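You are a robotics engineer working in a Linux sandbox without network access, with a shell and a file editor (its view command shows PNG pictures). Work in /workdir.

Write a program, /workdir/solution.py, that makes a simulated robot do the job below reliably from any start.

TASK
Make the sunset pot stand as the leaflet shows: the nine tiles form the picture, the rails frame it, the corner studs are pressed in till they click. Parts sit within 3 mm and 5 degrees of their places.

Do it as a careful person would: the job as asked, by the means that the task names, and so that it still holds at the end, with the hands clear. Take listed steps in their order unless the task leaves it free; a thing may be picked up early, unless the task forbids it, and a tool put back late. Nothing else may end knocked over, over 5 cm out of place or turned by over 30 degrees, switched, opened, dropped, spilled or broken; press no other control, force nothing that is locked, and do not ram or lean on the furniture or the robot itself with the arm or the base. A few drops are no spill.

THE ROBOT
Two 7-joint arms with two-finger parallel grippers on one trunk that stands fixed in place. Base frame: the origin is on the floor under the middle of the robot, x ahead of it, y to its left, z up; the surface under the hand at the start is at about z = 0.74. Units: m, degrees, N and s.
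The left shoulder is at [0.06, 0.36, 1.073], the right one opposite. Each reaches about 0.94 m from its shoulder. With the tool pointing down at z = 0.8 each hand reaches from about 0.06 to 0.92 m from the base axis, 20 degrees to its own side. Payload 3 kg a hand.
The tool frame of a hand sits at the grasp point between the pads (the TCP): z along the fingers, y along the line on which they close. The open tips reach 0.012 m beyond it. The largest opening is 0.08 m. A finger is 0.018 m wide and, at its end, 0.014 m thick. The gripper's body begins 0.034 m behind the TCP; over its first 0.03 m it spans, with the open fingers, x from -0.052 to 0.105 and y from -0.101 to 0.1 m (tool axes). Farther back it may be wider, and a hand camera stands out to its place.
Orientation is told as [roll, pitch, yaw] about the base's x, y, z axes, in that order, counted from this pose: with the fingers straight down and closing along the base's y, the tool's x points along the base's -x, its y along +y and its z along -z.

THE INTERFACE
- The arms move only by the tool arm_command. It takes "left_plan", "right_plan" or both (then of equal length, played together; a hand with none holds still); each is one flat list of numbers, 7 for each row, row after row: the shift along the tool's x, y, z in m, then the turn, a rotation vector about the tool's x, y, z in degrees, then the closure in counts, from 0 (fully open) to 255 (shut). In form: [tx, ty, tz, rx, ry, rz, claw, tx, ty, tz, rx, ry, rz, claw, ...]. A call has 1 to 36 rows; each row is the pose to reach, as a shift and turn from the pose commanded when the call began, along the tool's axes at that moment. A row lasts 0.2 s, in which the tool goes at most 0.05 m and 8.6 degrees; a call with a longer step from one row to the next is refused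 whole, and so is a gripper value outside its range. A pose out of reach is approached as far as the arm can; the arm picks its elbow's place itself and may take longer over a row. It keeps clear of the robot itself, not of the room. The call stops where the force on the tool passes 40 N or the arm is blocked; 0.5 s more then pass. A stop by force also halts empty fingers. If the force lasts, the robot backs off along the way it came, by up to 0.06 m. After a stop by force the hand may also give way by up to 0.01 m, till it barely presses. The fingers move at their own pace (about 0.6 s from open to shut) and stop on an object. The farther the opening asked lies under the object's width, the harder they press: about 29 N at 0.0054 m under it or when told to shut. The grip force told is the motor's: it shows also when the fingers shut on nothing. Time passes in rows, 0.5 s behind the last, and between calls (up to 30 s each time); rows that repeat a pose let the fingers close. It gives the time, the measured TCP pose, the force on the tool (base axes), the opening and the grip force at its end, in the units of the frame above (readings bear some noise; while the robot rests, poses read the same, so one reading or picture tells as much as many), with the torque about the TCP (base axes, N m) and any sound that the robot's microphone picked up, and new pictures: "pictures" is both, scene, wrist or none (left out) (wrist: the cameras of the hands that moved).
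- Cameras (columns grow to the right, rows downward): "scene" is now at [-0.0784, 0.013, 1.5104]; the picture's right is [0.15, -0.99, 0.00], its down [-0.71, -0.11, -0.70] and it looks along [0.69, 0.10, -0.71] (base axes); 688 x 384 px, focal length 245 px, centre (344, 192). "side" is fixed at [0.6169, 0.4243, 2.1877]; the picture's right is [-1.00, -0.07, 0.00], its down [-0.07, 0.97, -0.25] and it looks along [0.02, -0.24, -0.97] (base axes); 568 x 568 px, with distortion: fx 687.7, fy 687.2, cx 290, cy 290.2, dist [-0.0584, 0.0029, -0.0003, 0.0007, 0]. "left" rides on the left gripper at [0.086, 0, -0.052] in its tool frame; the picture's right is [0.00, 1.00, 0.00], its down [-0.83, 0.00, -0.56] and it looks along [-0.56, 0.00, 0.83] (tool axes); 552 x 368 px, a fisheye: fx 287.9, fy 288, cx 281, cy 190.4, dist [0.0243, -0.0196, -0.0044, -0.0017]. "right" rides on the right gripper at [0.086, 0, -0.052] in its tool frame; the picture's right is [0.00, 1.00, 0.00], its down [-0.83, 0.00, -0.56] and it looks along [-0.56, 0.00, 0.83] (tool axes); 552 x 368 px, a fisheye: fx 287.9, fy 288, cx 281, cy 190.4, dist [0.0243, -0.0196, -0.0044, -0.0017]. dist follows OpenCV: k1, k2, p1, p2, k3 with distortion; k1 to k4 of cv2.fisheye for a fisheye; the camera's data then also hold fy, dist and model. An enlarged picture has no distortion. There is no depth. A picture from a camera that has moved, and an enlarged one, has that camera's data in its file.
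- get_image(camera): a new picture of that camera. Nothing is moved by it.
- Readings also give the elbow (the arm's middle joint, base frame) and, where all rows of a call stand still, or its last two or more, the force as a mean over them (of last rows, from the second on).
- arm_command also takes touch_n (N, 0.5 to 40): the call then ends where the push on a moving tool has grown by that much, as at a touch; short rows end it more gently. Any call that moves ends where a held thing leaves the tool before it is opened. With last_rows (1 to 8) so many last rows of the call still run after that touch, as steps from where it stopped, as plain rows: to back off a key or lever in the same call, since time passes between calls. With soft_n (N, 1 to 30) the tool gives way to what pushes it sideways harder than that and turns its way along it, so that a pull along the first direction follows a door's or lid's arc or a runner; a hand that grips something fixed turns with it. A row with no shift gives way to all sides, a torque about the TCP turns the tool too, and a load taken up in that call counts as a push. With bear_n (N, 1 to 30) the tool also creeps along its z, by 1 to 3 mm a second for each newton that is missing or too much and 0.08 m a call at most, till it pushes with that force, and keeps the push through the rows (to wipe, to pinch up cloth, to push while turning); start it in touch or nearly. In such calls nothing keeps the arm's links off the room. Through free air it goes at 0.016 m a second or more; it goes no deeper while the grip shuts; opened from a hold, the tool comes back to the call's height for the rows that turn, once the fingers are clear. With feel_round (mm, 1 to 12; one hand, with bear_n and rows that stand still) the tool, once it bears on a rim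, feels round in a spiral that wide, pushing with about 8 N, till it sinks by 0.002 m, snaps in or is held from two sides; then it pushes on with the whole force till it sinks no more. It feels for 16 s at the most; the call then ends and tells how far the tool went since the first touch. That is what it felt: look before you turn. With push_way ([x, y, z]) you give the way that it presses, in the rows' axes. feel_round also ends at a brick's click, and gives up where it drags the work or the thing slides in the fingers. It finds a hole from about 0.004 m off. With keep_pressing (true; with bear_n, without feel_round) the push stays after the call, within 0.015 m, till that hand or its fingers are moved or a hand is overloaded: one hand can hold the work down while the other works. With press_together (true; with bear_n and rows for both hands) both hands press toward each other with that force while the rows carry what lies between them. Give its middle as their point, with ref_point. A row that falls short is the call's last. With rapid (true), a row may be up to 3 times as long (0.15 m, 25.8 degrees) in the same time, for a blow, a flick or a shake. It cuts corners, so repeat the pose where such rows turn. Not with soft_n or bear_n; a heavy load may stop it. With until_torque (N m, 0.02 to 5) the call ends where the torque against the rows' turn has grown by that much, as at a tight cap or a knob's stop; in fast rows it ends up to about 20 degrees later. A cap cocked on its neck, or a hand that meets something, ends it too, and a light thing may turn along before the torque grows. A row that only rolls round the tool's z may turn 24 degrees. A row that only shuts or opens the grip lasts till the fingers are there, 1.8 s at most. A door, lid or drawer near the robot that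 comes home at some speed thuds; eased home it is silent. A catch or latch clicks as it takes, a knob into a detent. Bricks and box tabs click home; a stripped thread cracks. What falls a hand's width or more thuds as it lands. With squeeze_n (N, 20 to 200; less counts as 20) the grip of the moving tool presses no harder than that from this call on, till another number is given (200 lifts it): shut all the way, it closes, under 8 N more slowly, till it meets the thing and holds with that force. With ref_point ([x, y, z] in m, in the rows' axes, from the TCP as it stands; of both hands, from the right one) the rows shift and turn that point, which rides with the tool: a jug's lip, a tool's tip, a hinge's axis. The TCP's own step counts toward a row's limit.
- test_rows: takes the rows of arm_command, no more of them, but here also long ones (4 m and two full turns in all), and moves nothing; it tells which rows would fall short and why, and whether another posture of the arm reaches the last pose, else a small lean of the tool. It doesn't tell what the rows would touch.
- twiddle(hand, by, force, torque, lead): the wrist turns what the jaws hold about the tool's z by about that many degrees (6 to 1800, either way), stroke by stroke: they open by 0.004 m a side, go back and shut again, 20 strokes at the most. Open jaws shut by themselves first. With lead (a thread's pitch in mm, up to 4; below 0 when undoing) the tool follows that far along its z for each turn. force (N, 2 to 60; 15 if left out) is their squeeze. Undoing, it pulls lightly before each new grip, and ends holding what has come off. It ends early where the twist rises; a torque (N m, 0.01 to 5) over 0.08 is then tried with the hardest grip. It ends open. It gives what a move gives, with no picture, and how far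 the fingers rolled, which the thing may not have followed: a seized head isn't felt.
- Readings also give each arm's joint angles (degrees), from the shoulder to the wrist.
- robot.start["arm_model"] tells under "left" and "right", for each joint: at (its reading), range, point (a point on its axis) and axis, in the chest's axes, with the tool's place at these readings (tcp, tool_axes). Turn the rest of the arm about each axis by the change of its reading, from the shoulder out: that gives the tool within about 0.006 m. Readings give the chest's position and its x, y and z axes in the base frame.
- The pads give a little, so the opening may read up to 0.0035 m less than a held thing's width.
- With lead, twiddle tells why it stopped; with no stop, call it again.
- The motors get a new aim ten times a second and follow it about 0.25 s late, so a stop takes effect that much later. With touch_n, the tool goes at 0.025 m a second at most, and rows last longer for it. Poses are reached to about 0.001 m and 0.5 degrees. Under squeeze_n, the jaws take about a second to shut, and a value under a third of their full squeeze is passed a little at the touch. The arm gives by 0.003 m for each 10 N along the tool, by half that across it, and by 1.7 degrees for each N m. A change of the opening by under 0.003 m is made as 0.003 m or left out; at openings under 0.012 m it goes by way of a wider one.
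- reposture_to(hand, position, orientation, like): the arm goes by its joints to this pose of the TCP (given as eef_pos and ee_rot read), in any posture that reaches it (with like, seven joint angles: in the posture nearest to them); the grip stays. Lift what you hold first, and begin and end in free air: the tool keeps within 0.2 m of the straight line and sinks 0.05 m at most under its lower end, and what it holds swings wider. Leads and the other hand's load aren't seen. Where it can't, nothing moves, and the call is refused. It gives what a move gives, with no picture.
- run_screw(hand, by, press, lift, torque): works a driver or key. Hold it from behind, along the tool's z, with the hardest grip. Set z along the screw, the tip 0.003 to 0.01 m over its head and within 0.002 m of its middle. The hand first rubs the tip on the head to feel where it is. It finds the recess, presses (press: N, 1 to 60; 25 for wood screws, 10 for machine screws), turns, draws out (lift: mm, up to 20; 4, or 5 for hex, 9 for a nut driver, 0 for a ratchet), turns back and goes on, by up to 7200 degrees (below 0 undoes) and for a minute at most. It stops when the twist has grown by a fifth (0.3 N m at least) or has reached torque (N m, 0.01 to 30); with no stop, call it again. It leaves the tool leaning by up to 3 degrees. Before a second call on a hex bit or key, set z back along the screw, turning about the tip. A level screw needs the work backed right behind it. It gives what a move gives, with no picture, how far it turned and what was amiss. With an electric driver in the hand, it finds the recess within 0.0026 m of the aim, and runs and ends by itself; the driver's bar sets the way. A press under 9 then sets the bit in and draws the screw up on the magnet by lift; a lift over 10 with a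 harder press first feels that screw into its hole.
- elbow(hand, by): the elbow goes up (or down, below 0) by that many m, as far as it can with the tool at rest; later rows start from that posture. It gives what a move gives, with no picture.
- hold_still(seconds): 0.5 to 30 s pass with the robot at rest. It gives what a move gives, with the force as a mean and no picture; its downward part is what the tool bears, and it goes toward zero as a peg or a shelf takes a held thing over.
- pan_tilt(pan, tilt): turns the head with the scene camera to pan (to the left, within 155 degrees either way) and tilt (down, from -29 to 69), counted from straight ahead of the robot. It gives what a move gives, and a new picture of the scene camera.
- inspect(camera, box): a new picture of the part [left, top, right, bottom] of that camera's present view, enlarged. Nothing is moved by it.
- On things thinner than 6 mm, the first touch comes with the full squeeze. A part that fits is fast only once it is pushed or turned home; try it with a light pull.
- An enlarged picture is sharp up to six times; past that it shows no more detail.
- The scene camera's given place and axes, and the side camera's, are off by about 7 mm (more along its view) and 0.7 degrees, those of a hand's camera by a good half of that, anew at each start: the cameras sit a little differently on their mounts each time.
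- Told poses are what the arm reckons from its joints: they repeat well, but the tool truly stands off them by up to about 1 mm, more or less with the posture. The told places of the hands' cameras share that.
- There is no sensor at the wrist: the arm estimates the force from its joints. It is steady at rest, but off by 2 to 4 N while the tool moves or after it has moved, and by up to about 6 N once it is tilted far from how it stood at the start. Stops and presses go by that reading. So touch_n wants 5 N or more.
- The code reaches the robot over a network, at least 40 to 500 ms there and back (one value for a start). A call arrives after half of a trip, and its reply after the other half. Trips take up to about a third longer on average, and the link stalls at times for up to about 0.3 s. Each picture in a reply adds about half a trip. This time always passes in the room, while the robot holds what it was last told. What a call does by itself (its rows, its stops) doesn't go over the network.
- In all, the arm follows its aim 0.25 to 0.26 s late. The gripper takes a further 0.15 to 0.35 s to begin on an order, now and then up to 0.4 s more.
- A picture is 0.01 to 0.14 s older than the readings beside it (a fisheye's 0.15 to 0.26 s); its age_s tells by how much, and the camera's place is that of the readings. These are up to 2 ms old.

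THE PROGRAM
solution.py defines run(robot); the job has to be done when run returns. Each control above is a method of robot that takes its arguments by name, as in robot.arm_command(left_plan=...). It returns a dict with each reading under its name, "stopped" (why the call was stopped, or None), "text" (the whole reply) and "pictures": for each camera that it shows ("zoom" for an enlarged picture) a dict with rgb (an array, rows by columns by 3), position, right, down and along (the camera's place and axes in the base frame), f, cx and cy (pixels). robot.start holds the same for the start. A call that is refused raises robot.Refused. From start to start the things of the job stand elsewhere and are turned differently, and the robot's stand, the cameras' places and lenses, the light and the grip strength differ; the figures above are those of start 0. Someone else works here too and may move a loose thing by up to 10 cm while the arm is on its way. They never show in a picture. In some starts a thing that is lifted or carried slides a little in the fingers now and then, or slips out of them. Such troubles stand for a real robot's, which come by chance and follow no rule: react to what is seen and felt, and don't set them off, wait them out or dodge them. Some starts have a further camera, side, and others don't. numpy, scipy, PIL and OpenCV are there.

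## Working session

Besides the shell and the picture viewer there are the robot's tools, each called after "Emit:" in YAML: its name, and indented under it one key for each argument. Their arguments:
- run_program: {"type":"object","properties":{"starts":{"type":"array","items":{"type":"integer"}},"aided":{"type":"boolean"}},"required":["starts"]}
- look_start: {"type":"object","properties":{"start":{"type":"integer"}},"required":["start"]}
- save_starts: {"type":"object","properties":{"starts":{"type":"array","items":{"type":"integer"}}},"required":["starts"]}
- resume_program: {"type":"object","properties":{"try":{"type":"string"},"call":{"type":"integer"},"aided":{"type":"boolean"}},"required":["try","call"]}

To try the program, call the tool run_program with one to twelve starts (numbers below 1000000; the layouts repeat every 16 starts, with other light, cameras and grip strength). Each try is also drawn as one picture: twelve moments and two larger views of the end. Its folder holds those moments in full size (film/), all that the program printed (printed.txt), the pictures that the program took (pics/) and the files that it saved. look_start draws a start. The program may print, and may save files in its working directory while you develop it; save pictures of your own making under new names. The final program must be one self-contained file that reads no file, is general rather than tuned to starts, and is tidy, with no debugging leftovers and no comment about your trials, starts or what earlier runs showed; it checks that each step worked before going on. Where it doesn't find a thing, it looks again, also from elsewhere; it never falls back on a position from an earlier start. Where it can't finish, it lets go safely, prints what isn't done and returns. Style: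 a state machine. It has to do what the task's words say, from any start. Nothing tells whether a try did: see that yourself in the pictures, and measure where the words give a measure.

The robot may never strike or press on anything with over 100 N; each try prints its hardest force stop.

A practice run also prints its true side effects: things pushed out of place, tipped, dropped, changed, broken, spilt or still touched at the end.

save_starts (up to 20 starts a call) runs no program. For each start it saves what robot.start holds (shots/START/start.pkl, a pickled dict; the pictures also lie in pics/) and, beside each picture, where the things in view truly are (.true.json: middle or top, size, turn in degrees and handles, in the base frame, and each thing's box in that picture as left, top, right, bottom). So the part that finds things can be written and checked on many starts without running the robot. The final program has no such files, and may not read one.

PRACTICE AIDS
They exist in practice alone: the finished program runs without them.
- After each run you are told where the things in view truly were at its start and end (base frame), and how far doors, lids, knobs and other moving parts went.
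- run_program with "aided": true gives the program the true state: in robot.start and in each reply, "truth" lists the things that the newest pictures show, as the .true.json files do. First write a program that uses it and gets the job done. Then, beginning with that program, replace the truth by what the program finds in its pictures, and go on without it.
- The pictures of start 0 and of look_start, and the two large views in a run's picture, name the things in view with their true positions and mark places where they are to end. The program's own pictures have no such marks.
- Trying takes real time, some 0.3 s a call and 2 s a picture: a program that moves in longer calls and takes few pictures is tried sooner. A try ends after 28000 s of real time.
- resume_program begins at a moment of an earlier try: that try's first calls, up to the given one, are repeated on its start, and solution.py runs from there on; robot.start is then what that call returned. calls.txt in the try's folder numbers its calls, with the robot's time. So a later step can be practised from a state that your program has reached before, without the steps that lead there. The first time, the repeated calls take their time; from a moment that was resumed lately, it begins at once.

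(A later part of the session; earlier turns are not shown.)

Emit:
run_program:
  starts: [20,21,22,23,24,25,26,27,28,29,30,31]
  aided: true

```text
start 20: the program ran to its end; ended at 10 s after 8 calls; force stops 0; side effects: none; picture: runs/007_start20/film.png
truly, at the start (base frame, m): gull tile middle [0.911, 0.467, 0.755], turned 55.0 degrees; cloud tile middle [0.802, 0.454, 0.755], turned 91.0 degrees; flock tile middle [0.878, 0.382, 0.755], turned -66.0 degrees; shore tile middle [0.668, 0.411, 0.755], turned -121.0 degrees; sail tile middle [0.655, 0.528, 0.751], turned -30.0 degrees; sun tile middle [0.748, 0.317, 0.755], turned 75.0 degrees; bow tile middle [0.675, 0.277, 0.755], turned 87.0 degrees; stern tile middle [0.609, 0.093, 0.755], turned 76.0 degrees; wave tile middle [0.592, 0.324, 0.755], turned -130.0 degrees; frame rail middle [0.57, -0.074, 0.748], turned 91.0 degrees; frame rail middle [0.795, -0.112, 0.758], turned 0.0 degrees; frame rail middle [0.795, -0.164, 0.758], turned 0.0 degrees; frame rail middle [0.805, -0.221, 0.758], turned -171.0 degrees; corner stud middle [0.819, -0.313, 0.753], turned -113.0 degrees; corner stud middle [0.591, -0.193, 0.763], turned 148.0 degrees; corner stud middle [0.657, -0.106, 0.763], turned -77.0 degrees
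truly, at the end (base frame, m): gull tile middle [0.911, 0.467, 0.755], turned 55.0 degrees; cloud tile middle [0.802, 0.454, 0.755], turned 91.0 degrees; flock tile middle [0.878, 0.382, 0.755], turned -66.0 degrees; shore tile middle [0.668, 0.411, 0.755], turned -121.0 degrees; sail tile middle [0.655, 0.528, 0.751], turned -30.0 degrees; sun tile middle [0.748, 0.317, 0.755], turned 75.0 degrees; bow tile middle [0.675, 0.277, 0.755], turned 87.0 degrees; stern tile middle [0.609, 0.093, 0.755], turned 76.0 degrees; wave tile middle [0.592, 0.324, 0.755], turned -130.0 degrees; frame rail middle [0.57, -0.074, 0.748], turned 91.0 degrees; frame rail middle [0.795, -0.112, 0.758], turned 0.0 degrees; frame rail middle [0.795, -0.164, 0.758], turned 0.0 degrees; frame rail middle [0.805, -0.221, 0.758], turned -171.0 degrees; corner stud middle [0.819, -0.313, 0.753], turned -113.0 degrees; corner stud middle [0.591, -0.193, 0.763], turned 148.0 degrees; corner stud middle [0.657, -0.106, 0.763], turned -77.0 degrees

start 21: the program ran to its end; ended at 8 s after 8 calls; force stops 0; side effects: none; picture: runs/007_start21/film.png
truly, at the start (base frame, m): gull tile middle [0.598, 0.114, 0.755], turned -5.0 degrees; cloud tile middle [0.625, 0.0, 0.755], turned -124.0 degrees; flock tile middle [0.793, 0.094, 0.755], turned 176.0 degrees; shore tile middle [0.692, 0.329, 0.755], turned 97.0 degrees; sail tile middle [0.778, 0.412, 0.745], turned -160.0 degrees; sun tile middle [0.932, 0.225, 0.751], turned -23.0 degrees; bow tile middle [0.595, 0.212, 0.755], turned -32.0 degrees; stern tile middle [0.611, 0.362, 0.752], turned -173.0 degrees; wave tile middle [0.892, 0.368, 0.751], turned -107.0 degrees; frame rail middle [0.783, -0.2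, 0.758], turned -164.0 degrees; frame rail middle [0.848, -0.428, 0.758], turned -179.0 degrees; frame rail middle [0.795, -0.314, 0.758], turned 0.0 degrees; frame rail middle [0.795, -0.366, 0.758], turned 0.0 degrees; corner stud middle [0.593, -0.283, 0.763], turned -51.0 degrees; corner stud middle [0.608, -0.373, 0.763], turned 168.0 degrees; corner stud middle [0.679, -0.387, 0.763], turned 130.0 degrees
truly, at the end (base frame, m): gull tile middle [0.598, 0.114, 0.755], turned -5.0 degrees; cloud tile middle [0.625, 0.0, 0.755], turned -124.0 degrees; flock tile middle [0.793, 0.094, 0.755], turned 176.0 degrees; shore tile middle [0.692, 0.329, 0.755], turned 97.0 degrees; sail tile middle [0.778, 0.412, 0.745], turned -160.0 degrees; sun tile middle [0.932, 0.225, 0.751], turned -23.0 degrees; bow tile middle [0.595, 0.212, 0.755], turned -32.0 degrees; stern tile middle [0.611, 0.362, 0.752], turned -173.0 degrees; wave tile middle [0.892, 0.368, 0.751], turned -107.0 degrees; frame rail middle [0.783, -0.2, 0.758], turned -164.0 degrees; frame rail middle [0.848, -0.428, 0.758], turned -179.0 degrees; frame rail middle [0.795, -0.314, 0.758], turned 0.0 degrees; frame rail middle [0.795, -0.366, 0.758], turned 0.0 degrees; corner stud middle [0.593, -0.283, 0.763], turned -51.0 degrees; corner stud middle [0.608, -0.373, 0.763], turned 168.0 degrees; corner stud middle [0.679, -0.387, 0.763], turned 130.0 degrees

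start 22: the program ran to its end; ended at 7 s after 8 calls; force stops 0; side effects: none; picture: runs/007_start22/film.png
truly, at the start (base frame, m): gull tile middle [0.794, 0.396, 0.755], turned 56.0 degrees; cloud tile middle [0.85, 0.192, 0.755], turned 91.0 degrees; flock tile middle [0.636, 0.059, 0.755], turned -70.0 degrees; shore tile middle [0.618, 0.379, 0.755], turned -100.0 degrees; sail tile middle [0.886, 0.398, 0.755], turned -88.0 degrees; sun tile middle [0.636, -0.065, 0.755], turned 149.0 degrees; bow tile middle [0.701, 0.332, 0.755], turned 55.0 degrees; stern tile middle [0.611, 0.199, 0.755], turned 49.0 degrees; wave tile middle [0.632, 0.473, 0.75], turned -178.0 degrees; frame rail middle [0.827, -0.11, 0.758], turned -28.0 degrees; frame rail middle [0.634, -0.156, 0.758], turned 172.0 degrees; frame rail middle [0.795, -0.214, 0.758], turned 0.0 degrees; frame rail middle [0.795, -0.266, 0.758], turned 0.0 degrees; corner stud middle [0.562, 0.075, 0.753], turned -166.0 degrees; corner stud middle [0.672, -0.234, 0.763], turned -94.0 degrees; corner stud middle [0.662, -0.38, 0.753], turned 99.0 degrees
truly, at the end (base frame, m): gull tile middle [0.794, 0.396, 0.755], turned 56.0 degrees; cloud tile middle [0.85, 0.192, 0.755], turned 91.0 degrees; flock tile middle [0.636, 0.059, 0.755], turned -70.0 degrees; shore tile middle [0.618, 0.379, 0.755], turned -100.0 degrees; sail tile middle [0.886, 0.398, 0.755], turned -88.0 degrees; sun tile middle [0.636, -0.065, 0.755], turned 149.0 degrees; bow tile middle [0.701, 0.332, 0.755], turned 55.0 degrees; stern tile middle [0.611, 0.199, 0.755], turned 49.0 degrees; wave tile middle [0.632, 0.473, 0.75], turned -178.0 degrees; frame rail middle [0.827, -0.11, 0.758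], turned -28.0 degrees; frame rail middle [0.634, -0.156, 0.758], turned 172.0 degrees; frame rail middle [0.795, -0.214, 0.758], turned 0.0 degrees; frame rail middle [0.795, -0.266, 0.758], turned 0.0 degrees; corner stud middle [0.562, 0.075, 0.753], turned -166.0 degrees; corner stud middle [0.672, -0.234, 0.763], turned -94.0 degrees; corner stud middle [0.662, -0.38, 0.753], turned 99.0 degrees

start 23: the program ran to its end; ended at 8 s after 8 calls; force stops 0; side effects: none; picture: runs/007_start23/film.png
truly, at the start (base frame, m): gull tile middle [0.937, 0.438, 0.751], turned -20.0 degrees; cloud tile middle [0.602, 0.357, 0.755], turned -46.0 degrees; flock tile middle [0.818, 0.438, 0.755], turned -2.0 degrees; shore tile middle [0.814, 0.518, 0.751], turned 103.0 degrees; sail tile middle [0.883, 0.355, 0.755], turned 23.0 degrees; sun tile middle [0.629, 0.146, 0.755], turned -154.0 degrees; bow tile middle [0.608, 0.517, 0.751], turned 3.0 degrees; stern tile middle [0.693, 0.253, 0.755], turned -139.0 degrees; wave tile middle [0.748, 0.352, 0.755], turned 2.0 degrees; frame rail middle [0.795, -0.06, 0.758], turned 0.0 degrees; frame rail middle [0.668, -0.268, 0.758], turned -2.0 degrees; frame rail middle [0.795, -0.164, 0.758], turned 0.0 degrees; frame rail middle [0.795, -0.216, 0.758], turned 0.0 degrees; corner stud middle [0.683, -0.055, 0.763], turned -18.0 degrees; corner stud middle [0.725, -0.319, 0.753], turned -50.0 degrees; corner stud middle [0.873, -0.265, 0.763], turned 34.0 degrees
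truly, at the end (base frame, m): gull tile middle [0.937, 0.438, 0.751], turned -20.0 degrees; cloud tile middle [0.602, 0.357, 0.755], turned -46.0 degrees; flock tile middle [0.818, 0.438, 0.755], turned -2.0 degrees; shore tile middle [0.814, 0.518, 0.751], turned 103.0 degrees; sail tile middle [0.883, 0.355, 0.755], turned 23.0 degrees; sun tile middle [0.629, 0.146, 0.755], turned -154.0 degrees; bow tile middle [0.608, 0.517, 0.751], turned 3.0 degrees; stern tile middle [0.693, 0.253, 0.755], turned -139.0 degrees; wave tile middle [0.748, 0.352, 0.755], turned 2.0 degrees; frame rail middle [0.795, -0.06, 0.758], turned 0.0 degrees; frame rail middle [0.668, -0.268, 0.758], turned -2.0 degrees; frame rail middle [0.795, -0.164, 0.758], turned 0.0 degrees; frame rail middle [0.795, -0.216, 0.758], turned 0.0 degrees; corner stud middle [0.683, -0.055, 0.763], turned -18.0 degrees; corner stud middle [0.725, -0.319, 0.753], turned -50.0 degrees; corner stud middle [0.873, -0.265, 0.763], turned 34.0 degrees

start 24: the program ran to its end; ended at 10 s after 8 calls; force stops 0; side effects: none; picture: runs/007_start24/film.png
truly, at the start (base frame, m): gull tile middle [0.626, 0.467, 0.752], turned -147.0 degrees; cloud tile middle [0.933, 0.423, 0.751], turned -98.0 degrees; flock tile middle [0.612, 0.276, 0.755], turned -175.0 degrees; shore tile middle [0.755, 0.338, 0.755], turned -152.0 degrees; sail tile middle [0.837, 0.448, 0.755], turned -72.0 degrees; sun tile middle [0.631, 0.138, 0.755], turned 14.0 degrees; bow tile middle [0.826, 0.238, 0.755], turned 90.0 degrees; stern tile middle [0.927, 0.339, 0.752], turned -18.0 degrees; wave tile middle [0.573, 0.355, 0.753], turned 99.0 degrees; frame rail middle [0.795, -0.11, 0.758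], turned 0.0 degrees; frame rail middle [0.606, -0.172, 0.758], turned 80.0 degrees; frame rail middle [0.795, -0.214, 0.758], turned 0.0 degrees; frame rail middle [0.795, -0.266, 0.758], turned 0.0 degrees; corner stud middle [0.604, -0.345, 0.763], turned 163.0 degrees; corner stud middle [0.664, -0.326, 0.763], turned -60.0 degrees; corner stud middle [0.858, -0.333, 0.763], turned -40.0 degrees
truly, at the end (base frame, m): gull tile middle [0.626, 0.467, 0.752], turned -147.0 degrees; cloud tile middle [0.933, 0.423, 0.751], turned -98.0 degrees; flock tile middle [0.612, 0.276, 0.755], turned -175.0 degrees; shore tile middle [0.755, 0.338, 0.755], turned -152.0 degrees; sail tile middle [0.837, 0.448, 0.755], turned -72.0 degrees; sun tile middle [0.631, 0.138, 0.755], turned 14.0 degrees; bow tile middle [0.826, 0.238, 0.755], turned 90.0 degrees; stern tile middle [0.927, 0.339, 0.752], turned -18.0 degrees; wave tile middle [0.573, 0.355, 0.753], turned 99.0 degrees; frame rail middle [0.795, -0.11, 0.758], turned 0.0 degrees; frame rail middle [0.606, -0.172, 0.758], turned 80.0 degrees; frame rail middle [0.795, -0.214, 0.758], turned 0.0 degrees; frame rail middle [0.795, -0.266, 0.758], turned 0.0 degrees; corner stud middle [0.604, -0.345, 0.763], turned 163.0 degrees; corner stud middle [0.664, -0.326, 0.763], turned -60.0 degrees; corner stud middle [0.858, -0.333, 0.763], turned -40.0 degrees

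start 25: the program ran to its end; ended at 8 s after 8 calls; force stops 0; side effects: none; picture: runs/007_start25/film.png
truly, at the start (base frame, m): gull tile middle [0.823, 0.391, 0.755], turned 153.0 degrees; cloud tile middle [0.592, 0.292, 0.755], turned 165.0 degrees; flock tile middle [0.638, -0.055, 0.755], turned 61.0 degrees; shore tile middle [0.587, 0.377, 0.755], turned 93.0 degrees; sail tile middle [0.696, 0.514, 0.745], turned 98.0 degrees; sun tile middle [0.573, 0.15, 0.753], turned 102.0 degrees; bow tile middle [0.931, 0.371, 0.751], turned 58.0 degrees; stern tile middle [0.853, 0.244, 0.755], turned -152.0 degrees; wave tile middle [0.583, 0.454, 0.754], turned 75.0 degrees; frame rail middle [0.673, -0.341, 0.758], turned -9.0 degrees; frame rail middle [0.795, -0.095, 0.758], turned 13.0 degrees; frame rail middle [0.795, -0.214, 0.758], turned 0.0 degrees; frame rail middle [0.795, -0.266, 0.758], turned 0.0 degrees; corner stud middle [0.669, -0.139, 0.763], turned -122.0 degrees; corner stud middle [0.571, -0.066, 0.753], turned 174.0 degrees; corner stud middle [0.564, -0.211, 0.751], turned -169.0 degrees
truly, at the end (base frame, m): gull tile middle [0.823, 0.391, 0.755], turned 153.0 degrees; cloud tile middle [0.592, 0.292, 0.755], turned 165.0 degrees; flock tile middle [0.638, -0.055, 0.755], turned 61.0 degrees; shore tile middle [0.587, 0.377, 0.755], turned 93.0 degrees; sail tile middle [0.696, 0.514, 0.745], turned 98.0 degrees; sun tile middle [0.573, 0.15, 0.753], turned 102.0 degrees; bow tile middle [0.931, 0.371, 0.751], turned 58.0 degrees; stern tile middle [0.853, 0.244, 0.755], turned -152.0 degrees; wave tile middle [0.583, 0.454, 0.754], turned 75.0 degrees; frame rail middle [0.673, -0.341, 0.758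], turned -9.0 degrees; frame rail middle [0.795, -0.095, 0.758], turned 13.0 degrees; frame rail middle [0.795, -0.214, 0.758], turned 0.0 degrees; frame rail middle [0.795, -0.266, 0.758], turned 0.0 degrees; corner stud middle [0.669, -0.139, 0.763], turned -122.0 degrees; corner stud middle [0.571, -0.066, 0.753], turned 174.0 degrees; corner stud middle [0.564, -0.211, 0.751], turned -169.0 degrees

start 26: the program crashed; ended at 3 s after 2 calls; force stops 0; side effects: none; picture: runs/007_start26/film.png
truly, at the start (base frame, m): gull tile middle [0.835, 0.257, 0.755], turned 72.0 degrees; cloud tile middle [0.607, 0.245, 0.755], turned -32.0 degrees; flock tile middle [0.885, 0.175, 0.755], turned 159.0 degrees; shore tile middle [0.57, 0.058, 0.753], turned 82.0 degrees; sail tile middle [0.869, 0.403, 0.754], turned 55.0 degrees; sun tile middle [0.713, 0.23, 0.755], turned -116.0 degrees; bow tile middle [0.661, 0.34, 0.755], turned 89.0 degrees; stern tile middle [0.588, 0.158, 0.755], turned 161.0 degrees; wave tile middle [0.734, 0.413, 0.752], turned 75.0 degrees; frame rail middle [0.795, -0.16, 0.758], turned 0.0 degrees; frame rail middle [0.789, -0.393, 0.758], turned 0.0 degrees; frame rail middle [0.824, -0.268, 0.758], turned -177.0 degrees; frame rail middle [0.795, -0.316, 0.758], turned 0.0 degrees; corner stud middle [0.623, -0.215, 0.763], turned -172.0 degrees; corner stud middle [0.661, -0.377, 0.763], turned 48.0 degrees; corner stud middle [0.563, -0.156, 0.753], turned -86.0 degrees
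truly, at the end (base frame, m): gull tile middle [0.835, 0.257, 0.755], turned 72.0 degrees; cloud tile middle [0.607, 0.245, 0.755], turned -32.0 degrees; flock tile middle [0.885, 0.175, 0.755], turned 159.0 degrees; shore tile middle [0.57, 0.058, 0.753], turned 82.0 degrees; sail tile middle [0.869, 0.403, 0.754], turned 55.0 degrees; sun tile middle [0.713, 0.23, 0.755], turned -116.0 degrees; bow tile middle [0.661, 0.34, 0.755], turned 89.0 degrees; stern tile middle [0.588, 0.158, 0.755], turned 161.0 degrees; wave tile middle [0.734, 0.413, 0.752], turned 75.0 degrees; frame rail middle [0.795, -0.16, 0.758], turned 0.0 degrees; frame rail middle [0.789, -0.393, 0.758], turned 0.0 degrees; frame rail middle [0.824, -0.268, 0.758], turned -177.0 degrees; frame rail middle [0.795, -0.316, 0.758], turned 0.0 degrees; corner stud middle [0.623, -0.215, 0.763], turned -172.0 degrees; corner stud middle [0.661, -0.377, 0.763], turned 48.0 degrees; corner stud middle [0.563, -0.156, 0.753], turned -86.0 degrees
Traceback (most recent call last):
  File "solution.py", line 68, in run
    g.move('right',[.42,-.48,1.0],[0,0,0])
    ~~~~~~^^^^^^^^^^^^^^^^^^^^^^^^^^^^^^^^
  File "solution.py", line 42, in move
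    s.last=s.r.arm_command(**{h+'_plan':[float(x) for x in rows]},**kw)
           ~~~~~~~~~~~~~~~^^^^^^^^^^^^^^^^^^^^^^^^^^^^^^^^^^^^^^^^^^^^^
Refused: -1.0 is not a number from 0 to 255

start 27: the program ran to its end; ended at 9 s after 8 calls; force stops 0; side effects: none; picture: runs/007_start27/film.png
truly, at the start (base frame, m): gull tile middle [0.744, 0.427, 0.745], turned 0.0 degrees; cloud tile middle [0.612, 0.207, 0.755], turned 129.0 degrees; flock tile middle [0.603, -0.048, 0.755], turned -160.0 degrees; shore tile middle [0.59, 0.331, 0.755], turned 10.0 degrees; sail tile middle [0.859, 0.142, 0.755], turned 15.0 degrees; sun tile middle [0.748, 0.115, 0.755], turned -2.0 degrees; bow tile middle [0.75, 0.275, 0.755], turned 103.0 degrees; stern tile middle [0.622, 0.063, 0.755], turned 51.0 degrees; wave tile middle [0.859, 0.233, 0.755], turned 2.0 degrees; frame rail middle [0.928, -0.287, 0.748], turned -86.0 degrees; frame rail middle [0.795, -0.262, 0.758], turned 0.0 degrees; frame rail middle [0.795, -0.314, 0.758], turned 0.0 degrees; frame rail middle [0.756, -0.366, 0.758], turned 0.0 degrees; corner stud middle [0.581, -0.169, 0.763], turned -122.0 degrees; corner stud middle [0.598, -0.34, 0.763], turned -172.0 degrees; corner stud middle [0.582, -0.397, 0.763], turned 128.0 degrees
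truly, at the end (base frame, m): gull tile middle [0.744, 0.427, 0.745], turned 0.0 degrees; cloud tile middle [0.612, 0.207, 0.755], turned 129.0 degrees; flock tile middle [0.603, -0.048, 0.755], turned -160.0 degrees; shore tile middle [0.59, 0.331, 0.755], turned 10.0 degrees; sail tile middle [0.859, 0.142, 0.755], turned 15.0 degrees; sun tile middle [0.748, 0.115, 0.755], turned -2.0 degrees; bow tile middle [0.75, 0.275, 0.755], turned 103.0 degrees; stern tile middle [0.622, 0.063, 0.755], turned 51.0 degrees; wave tile middle [0.859, 0.233, 0.755], turned 2.0 degrees; frame rail middle [0.928, -0.287, 0.748], turned -86.0 degrees; frame rail middle [0.795, -0.262, 0.758], turned 0.0 degrees; frame rail middle [0.795, -0.314, 0.758], turned 0.0 degrees; frame rail middle [0.756, -0.366, 0.758], turned 0.0 degrees; corner stud middle [0.581, -0.169, 0.763], turned -122.0 degrees; corner stud middle [0.598, -0.34, 0.763], turned -172.0 degrees; corner stud middle [0.582, -0.397, 0.763], turned 128.0 degrees

start 28: the program ran to its end; ended at 7 s after 8 calls; force stops 0; side effects: none; picture: runs/007_start28/film.png
truly, at the start (base frame, m): gull tile middle [0.919, 0.404, 0.753], turned -45.0 degrees; cloud tile middle [0.777, 0.252, 0.755], turned 5.0 degrees; flock tile middle [0.877, 0.279, 0.755], turned 86.0 degrees; shore tile middle [0.679, 0.215, 0.755], turned 165.0 degrees; sail tile middle [0.639, 0.404, 0.755], turned -166.0 degrees; sun tile middle [0.583, 0.27, 0.755], turned -89.0 degrees; bow tile middle [0.751, 0.382, 0.755], turned 98.0 degrees; stern tile middle [0.62, 0.123, 0.755], turned 133.0 degrees; wave tile middle [0.718, 0.46, 0.752], turned 85.0 degrees; frame rail middle [0.795, -0.11, 0.758], turned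 0.0 degrees; frame rail middle [0.795, -0.162, 0.758], turned 0.0 degrees; frame rail middle [0.795, -0.214, 0.758], turned 0.0 degrees; frame rail middle [0.795, -0.266, 0.758], turned 0.0 degrees; corner stud middle [0.845, -0.323, 0.763], turned -130.0 degrees; corner stud middle [0.594, -0.293, 0.763], turned -31.0 degrees; corner stud middle [0.689, -0.324, 0.763], turned -72.0 degrees
truly, at the end (base frame, m): gull tile middle [0.919, 0.404, 0.753], turned -45.0 degrees; cloud tile middle [0.777, 0.252, 0.755], turned 5.0 degrees; flock tile middle [0.877, 0.279, 0.755], turned 86.0 degrees; shore tile middle [0.679, 0.215, 0.755], turned 165.0 degrees; sail tile middle [0.639, 0.404, 0.755], turned -166.0 degrees; sun tile middle [0.583, 0.27, 0.755], turned -89.0 degrees; bow tile middle [0.751, 0.382, 0.755], turned 98.0 degrees; stern tile middle [0.62, 0.123, 0.755], turned 133.0 degrees; wave tile middle [0.718, 0.46, 0.752], turned 85.0 degrees; frame rail middle [0.795, -0.11, 0.758], turned 0.0 degrees; frame rail middle [0.795, -0.162, 0.758], turned 0.0 degrees; frame rail middle [0.795, -0.214, 0.758], turned 0.0 degrees; frame rail middle [0.795, -0.266, 0.758], turned 0.0 degrees; corner stud middle [0.845, -0.323, 0.763], turned -130.0 degrees; corner stud middle [0.594, -0.293, 0.763], turned -31.0 degrees; corner stud middle [0.689, -0.324, 0.763], turned -72.0 degrees

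start 29: the program ran to its end; ended at 8 s after 8 calls; force stops 0; side effects: none; picture: runs/007_start29/film.png
truly, at the start (base frame, m): gull tile middle [0.761, 0.517, 0.751], turned 99.0 degrees; cloud tile middle [0.658, 0.337, 0.755], turned 172.0 degrees; flock tile middle [0.833, 0.276, 0.755], turned -109.0 degrees; shore tile middle [0.747, 0.433, 0.755], turned 153.0 degrees; sail tile middle [0.862, 0.476, 0.755], turned 134.0 degrees; sun tile middle [0.748, 0.31, 0.755], turned 65.0 degrees; bow tile middle [0.859, 0.385, 0.755], turned 100.0 degrees; stern tile middle [0.651, 0.255, 0.755], turned 32.0 degrees; wave tile middle [0.623, 0.517, 0.752], turned 21.0 degrees; frame rail middle [0.686, -0.156, 0.758], turned -89.0 degrees; frame rail middle [0.612, 0.063, 0.758], turned 118.0 degrees; frame rail middle [0.795, -0.164, 0.758], turned 0.0 degrees; frame rail middle [0.795, -0.216, 0.758], turned 0.0 degrees; corner stud middle [0.787, -0.283, 0.763], turned 1.0 degrees; corner stud middle [0.615, -0.258, 0.763], turned 8.0 degrees; corner stud middle [0.562, -0.199, 0.753], turned 80.0 degrees
truly, at the end (base frame, m): gull tile middle [0.761, 0.517, 0.751], turned 99.0 degrees; cloud tile middle [0.658, 0.337, 0.755], turned 172.0 degrees; flock tile middle [0.833, 0.276, 0.755], turned -109.0 degrees; shore tile middle [0.747, 0.433, 0.755], turned 153.0 degrees; sail tile middle [0.862, 0.476, 0.755], turned 134.0 degrees; sun tile middle [0.748, 0.31, 0.755], turned 65.0 degrees; bow tile middle [0.859, 0.385, 0.755], turned 100.0 degrees; stern tile middle [0.651, 0.255, 0.755], turned 32.0 degrees; wave tile middle [0.623, 0.517, 0.752], turned 21.0 degrees; frame rail middle [0.686, -0.156, 0.758],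 turned -89.0 degrees; frame rail middle [0.612, 0.063, 0.758], turned 118.0 degrees; frame rail middle [0.795, -0.164, 0.758], turned 0.0 degrees; frame rail middle [0.795, -0.216, 0.758], turned 0.0 degrees; corner stud middle [0.787, -0.283, 0.763], turned 1.0 degrees; corner stud middle [0.615, -0.258, 0.763], turned 8.0 degrees; corner stud middle [0.562, -0.199, 0.753], turned 80.0 degrees

start 30: the program ran to its end; ended at 6 s after 8 calls; force stops 0; side effects: none; picture: runs/007_start30/film.png
truly, at the start (base frame, m): gull tile middle [0.644, 0.246, 0.755], turned -156.0 degrees; cloud tile middle [0.648, 0.469, 0.752], turned -35.0 degrees; flock tile middle [0.604, 0.098, 0.755], turned -159.0 degrees; shore tile middle [0.569, 0.255, 0.752], turned -92.0 degrees; sail tile middle [0.856, 0.404, 0.755], turned -101.0 degrees; sun tile middle [0.736, 0.417, 0.755], turned 107.0 degrees; bow tile middle [0.646, 0.381, 0.755], turned -35.0 degrees; stern tile middle [0.861, 0.228, 0.755], turned -155.0 degrees; wave tile middle [0.853, 0.325, 0.755], turned 17.0 degrees; frame rail middle [0.772, -0.175, 0.758], turned 178.0 degrees; frame rail middle [0.782, -0.344, 0.758], turned -25.0 degrees; frame rail middle [0.795, -0.214, 0.758], turned 0.0 degrees; frame rail middle [0.816, -0.273, 0.758], turned -3.0 degrees; corner stud middle [0.606, -0.282, 0.763], turned -106.0 degrees; corner stud middle [0.82, -0.115, 0.763], turned 145.0 degrees; corner stud middle [0.708, -0.125, 0.763], turned 75.0 degrees
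truly, at the end (base frame, m): gull tile middle [0.644, 0.246, 0.755], turned -156.0 degrees; cloud tile middle [0.648, 0.469, 0.752], turned -35.0 degrees; flock tile middle [0.604, 0.098, 0.755], turned -159.0 degrees; shore tile middle [0.569, 0.255, 0.752], turned -92.0 degrees; sail tile middle [0.856, 0.404, 0.755], turned -101.0 degrees; sun tile middle [0.736, 0.417, 0.755], turned 107.0 degrees; bow tile middle [0.646, 0.381, 0.755], turned -35.0 degrees; stern tile middle [0.861, 0.228, 0.755], turned -155.0 degrees; wave tile middle [0.853, 0.325, 0.755], turned 17.0 degrees; frame rail middle [0.772, -0.175, 0.758], turned 178.0 degrees; frame rail middle [0.782, -0.344, 0.758], turned -25.0 degrees; frame rail middle [0.795, -0.214, 0.758], turned 0.0 degrees; frame rail middle [0.816, -0.273, 0.758], turned -3.0 degrees; corner stud middle [0.606, -0.282, 0.763], turned -106.0 degrees; corner stud middle [0.82, -0.115, 0.763], turned 145.0 degrees; corner stud middle [0.708, -0.125, 0.763], turned 75.0 degrees

start 31: the program ran to its end; ended at 7 s after 8 calls; force stops 0; side effects: none; picture: runs/007_start31/film.png
truly, at the start (base frame, m): gull tile middle [0.625, 0.577, 0.751], turned -31.0 degrees; cloud tile middle [0.889, 0.529, 0.755], turned -42.0 degrees; flock tile middle [0.759, 0.591, 0.745], turned 132.0 degrees; shore tile middle [0.676, 0.438, 0.755], turned 103.0 degrees; sail tile middle [0.932, 0.428, 0.751], turned 40.0 degrees; sun tile middle [0.783, 0.32, 0.755], turned 101.0 degrees; bow tile middle [0.831, 0.438, 0.755], turned 104.0 degrees; stern tile middle [0.587, 0.3, 0.755], turned -169.0 degrees; wave tile middle [0.577, 0.394, 0.754], turned -40.0 degrees; frame rail middle [0.795,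 -0.01, 0.758], turned 0.0 degrees; frame rail middle [0.702, -0.063, 0.758], turned -5.0 degrees; frame rail middle [0.795, -0.114, 0.758], turned 0.0 degrees; frame rail middle [0.795, -0.166, 0.758], turned 0.0 degrees; corner stud middle [0.597, 0.014, 0.763], turned 92.0 degrees; corner stud middle [0.815, -0.213, 0.763], turned 2.0 degrees; corner stud middle [0.752, -0.246, 0.763], turned -123.0 degrees
truly, at the end (base frame, m): gull tile middle [0.625, 0.577, 0.751], turned -31.0 degrees; cloud tile middle [0.889, 0.529, 0.755], turned -42.0 degrees; flock tile middle [0.759, 0.591, 0.745], turned 132.0 degrees; shore tile middle [0.676, 0.438, 0.755], turned 103.0 degrees; sail tile middle [0.932, 0.428, 0.751], turned 40.0 degrees; sun tile middle [0.783, 0.32, 0.755], turned 101.0 degrees; bow tile middle [0.831, 0.438, 0.755], turned 104.0 degrees; stern tile middle [0.587, 0.3, 0.755], turned -169.0 degrees; wave tile middle [0.577, 0.394, 0.754], turned -40.0 degrees; frame rail middle [0.795, -0.01, 0.758], turned 0.0 degrees; frame rail middle [0.702, -0.063, 0.758], turned -5.0 degrees; frame rail middle [0.795, -0.114, 0.758], turned 0.0 degrees; frame rail middle [0.795, -0.166, 0.758], turned 0.0 degrees; corner stud middle [0.597, 0.014, 0.763], turned 92.0 degrees; corner stud middle [0.815, -0.213, 0.763], turned 2.0 degrees; corner stud middle [0.752, -0.246, 0.763], turned -123.0 degrees
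```

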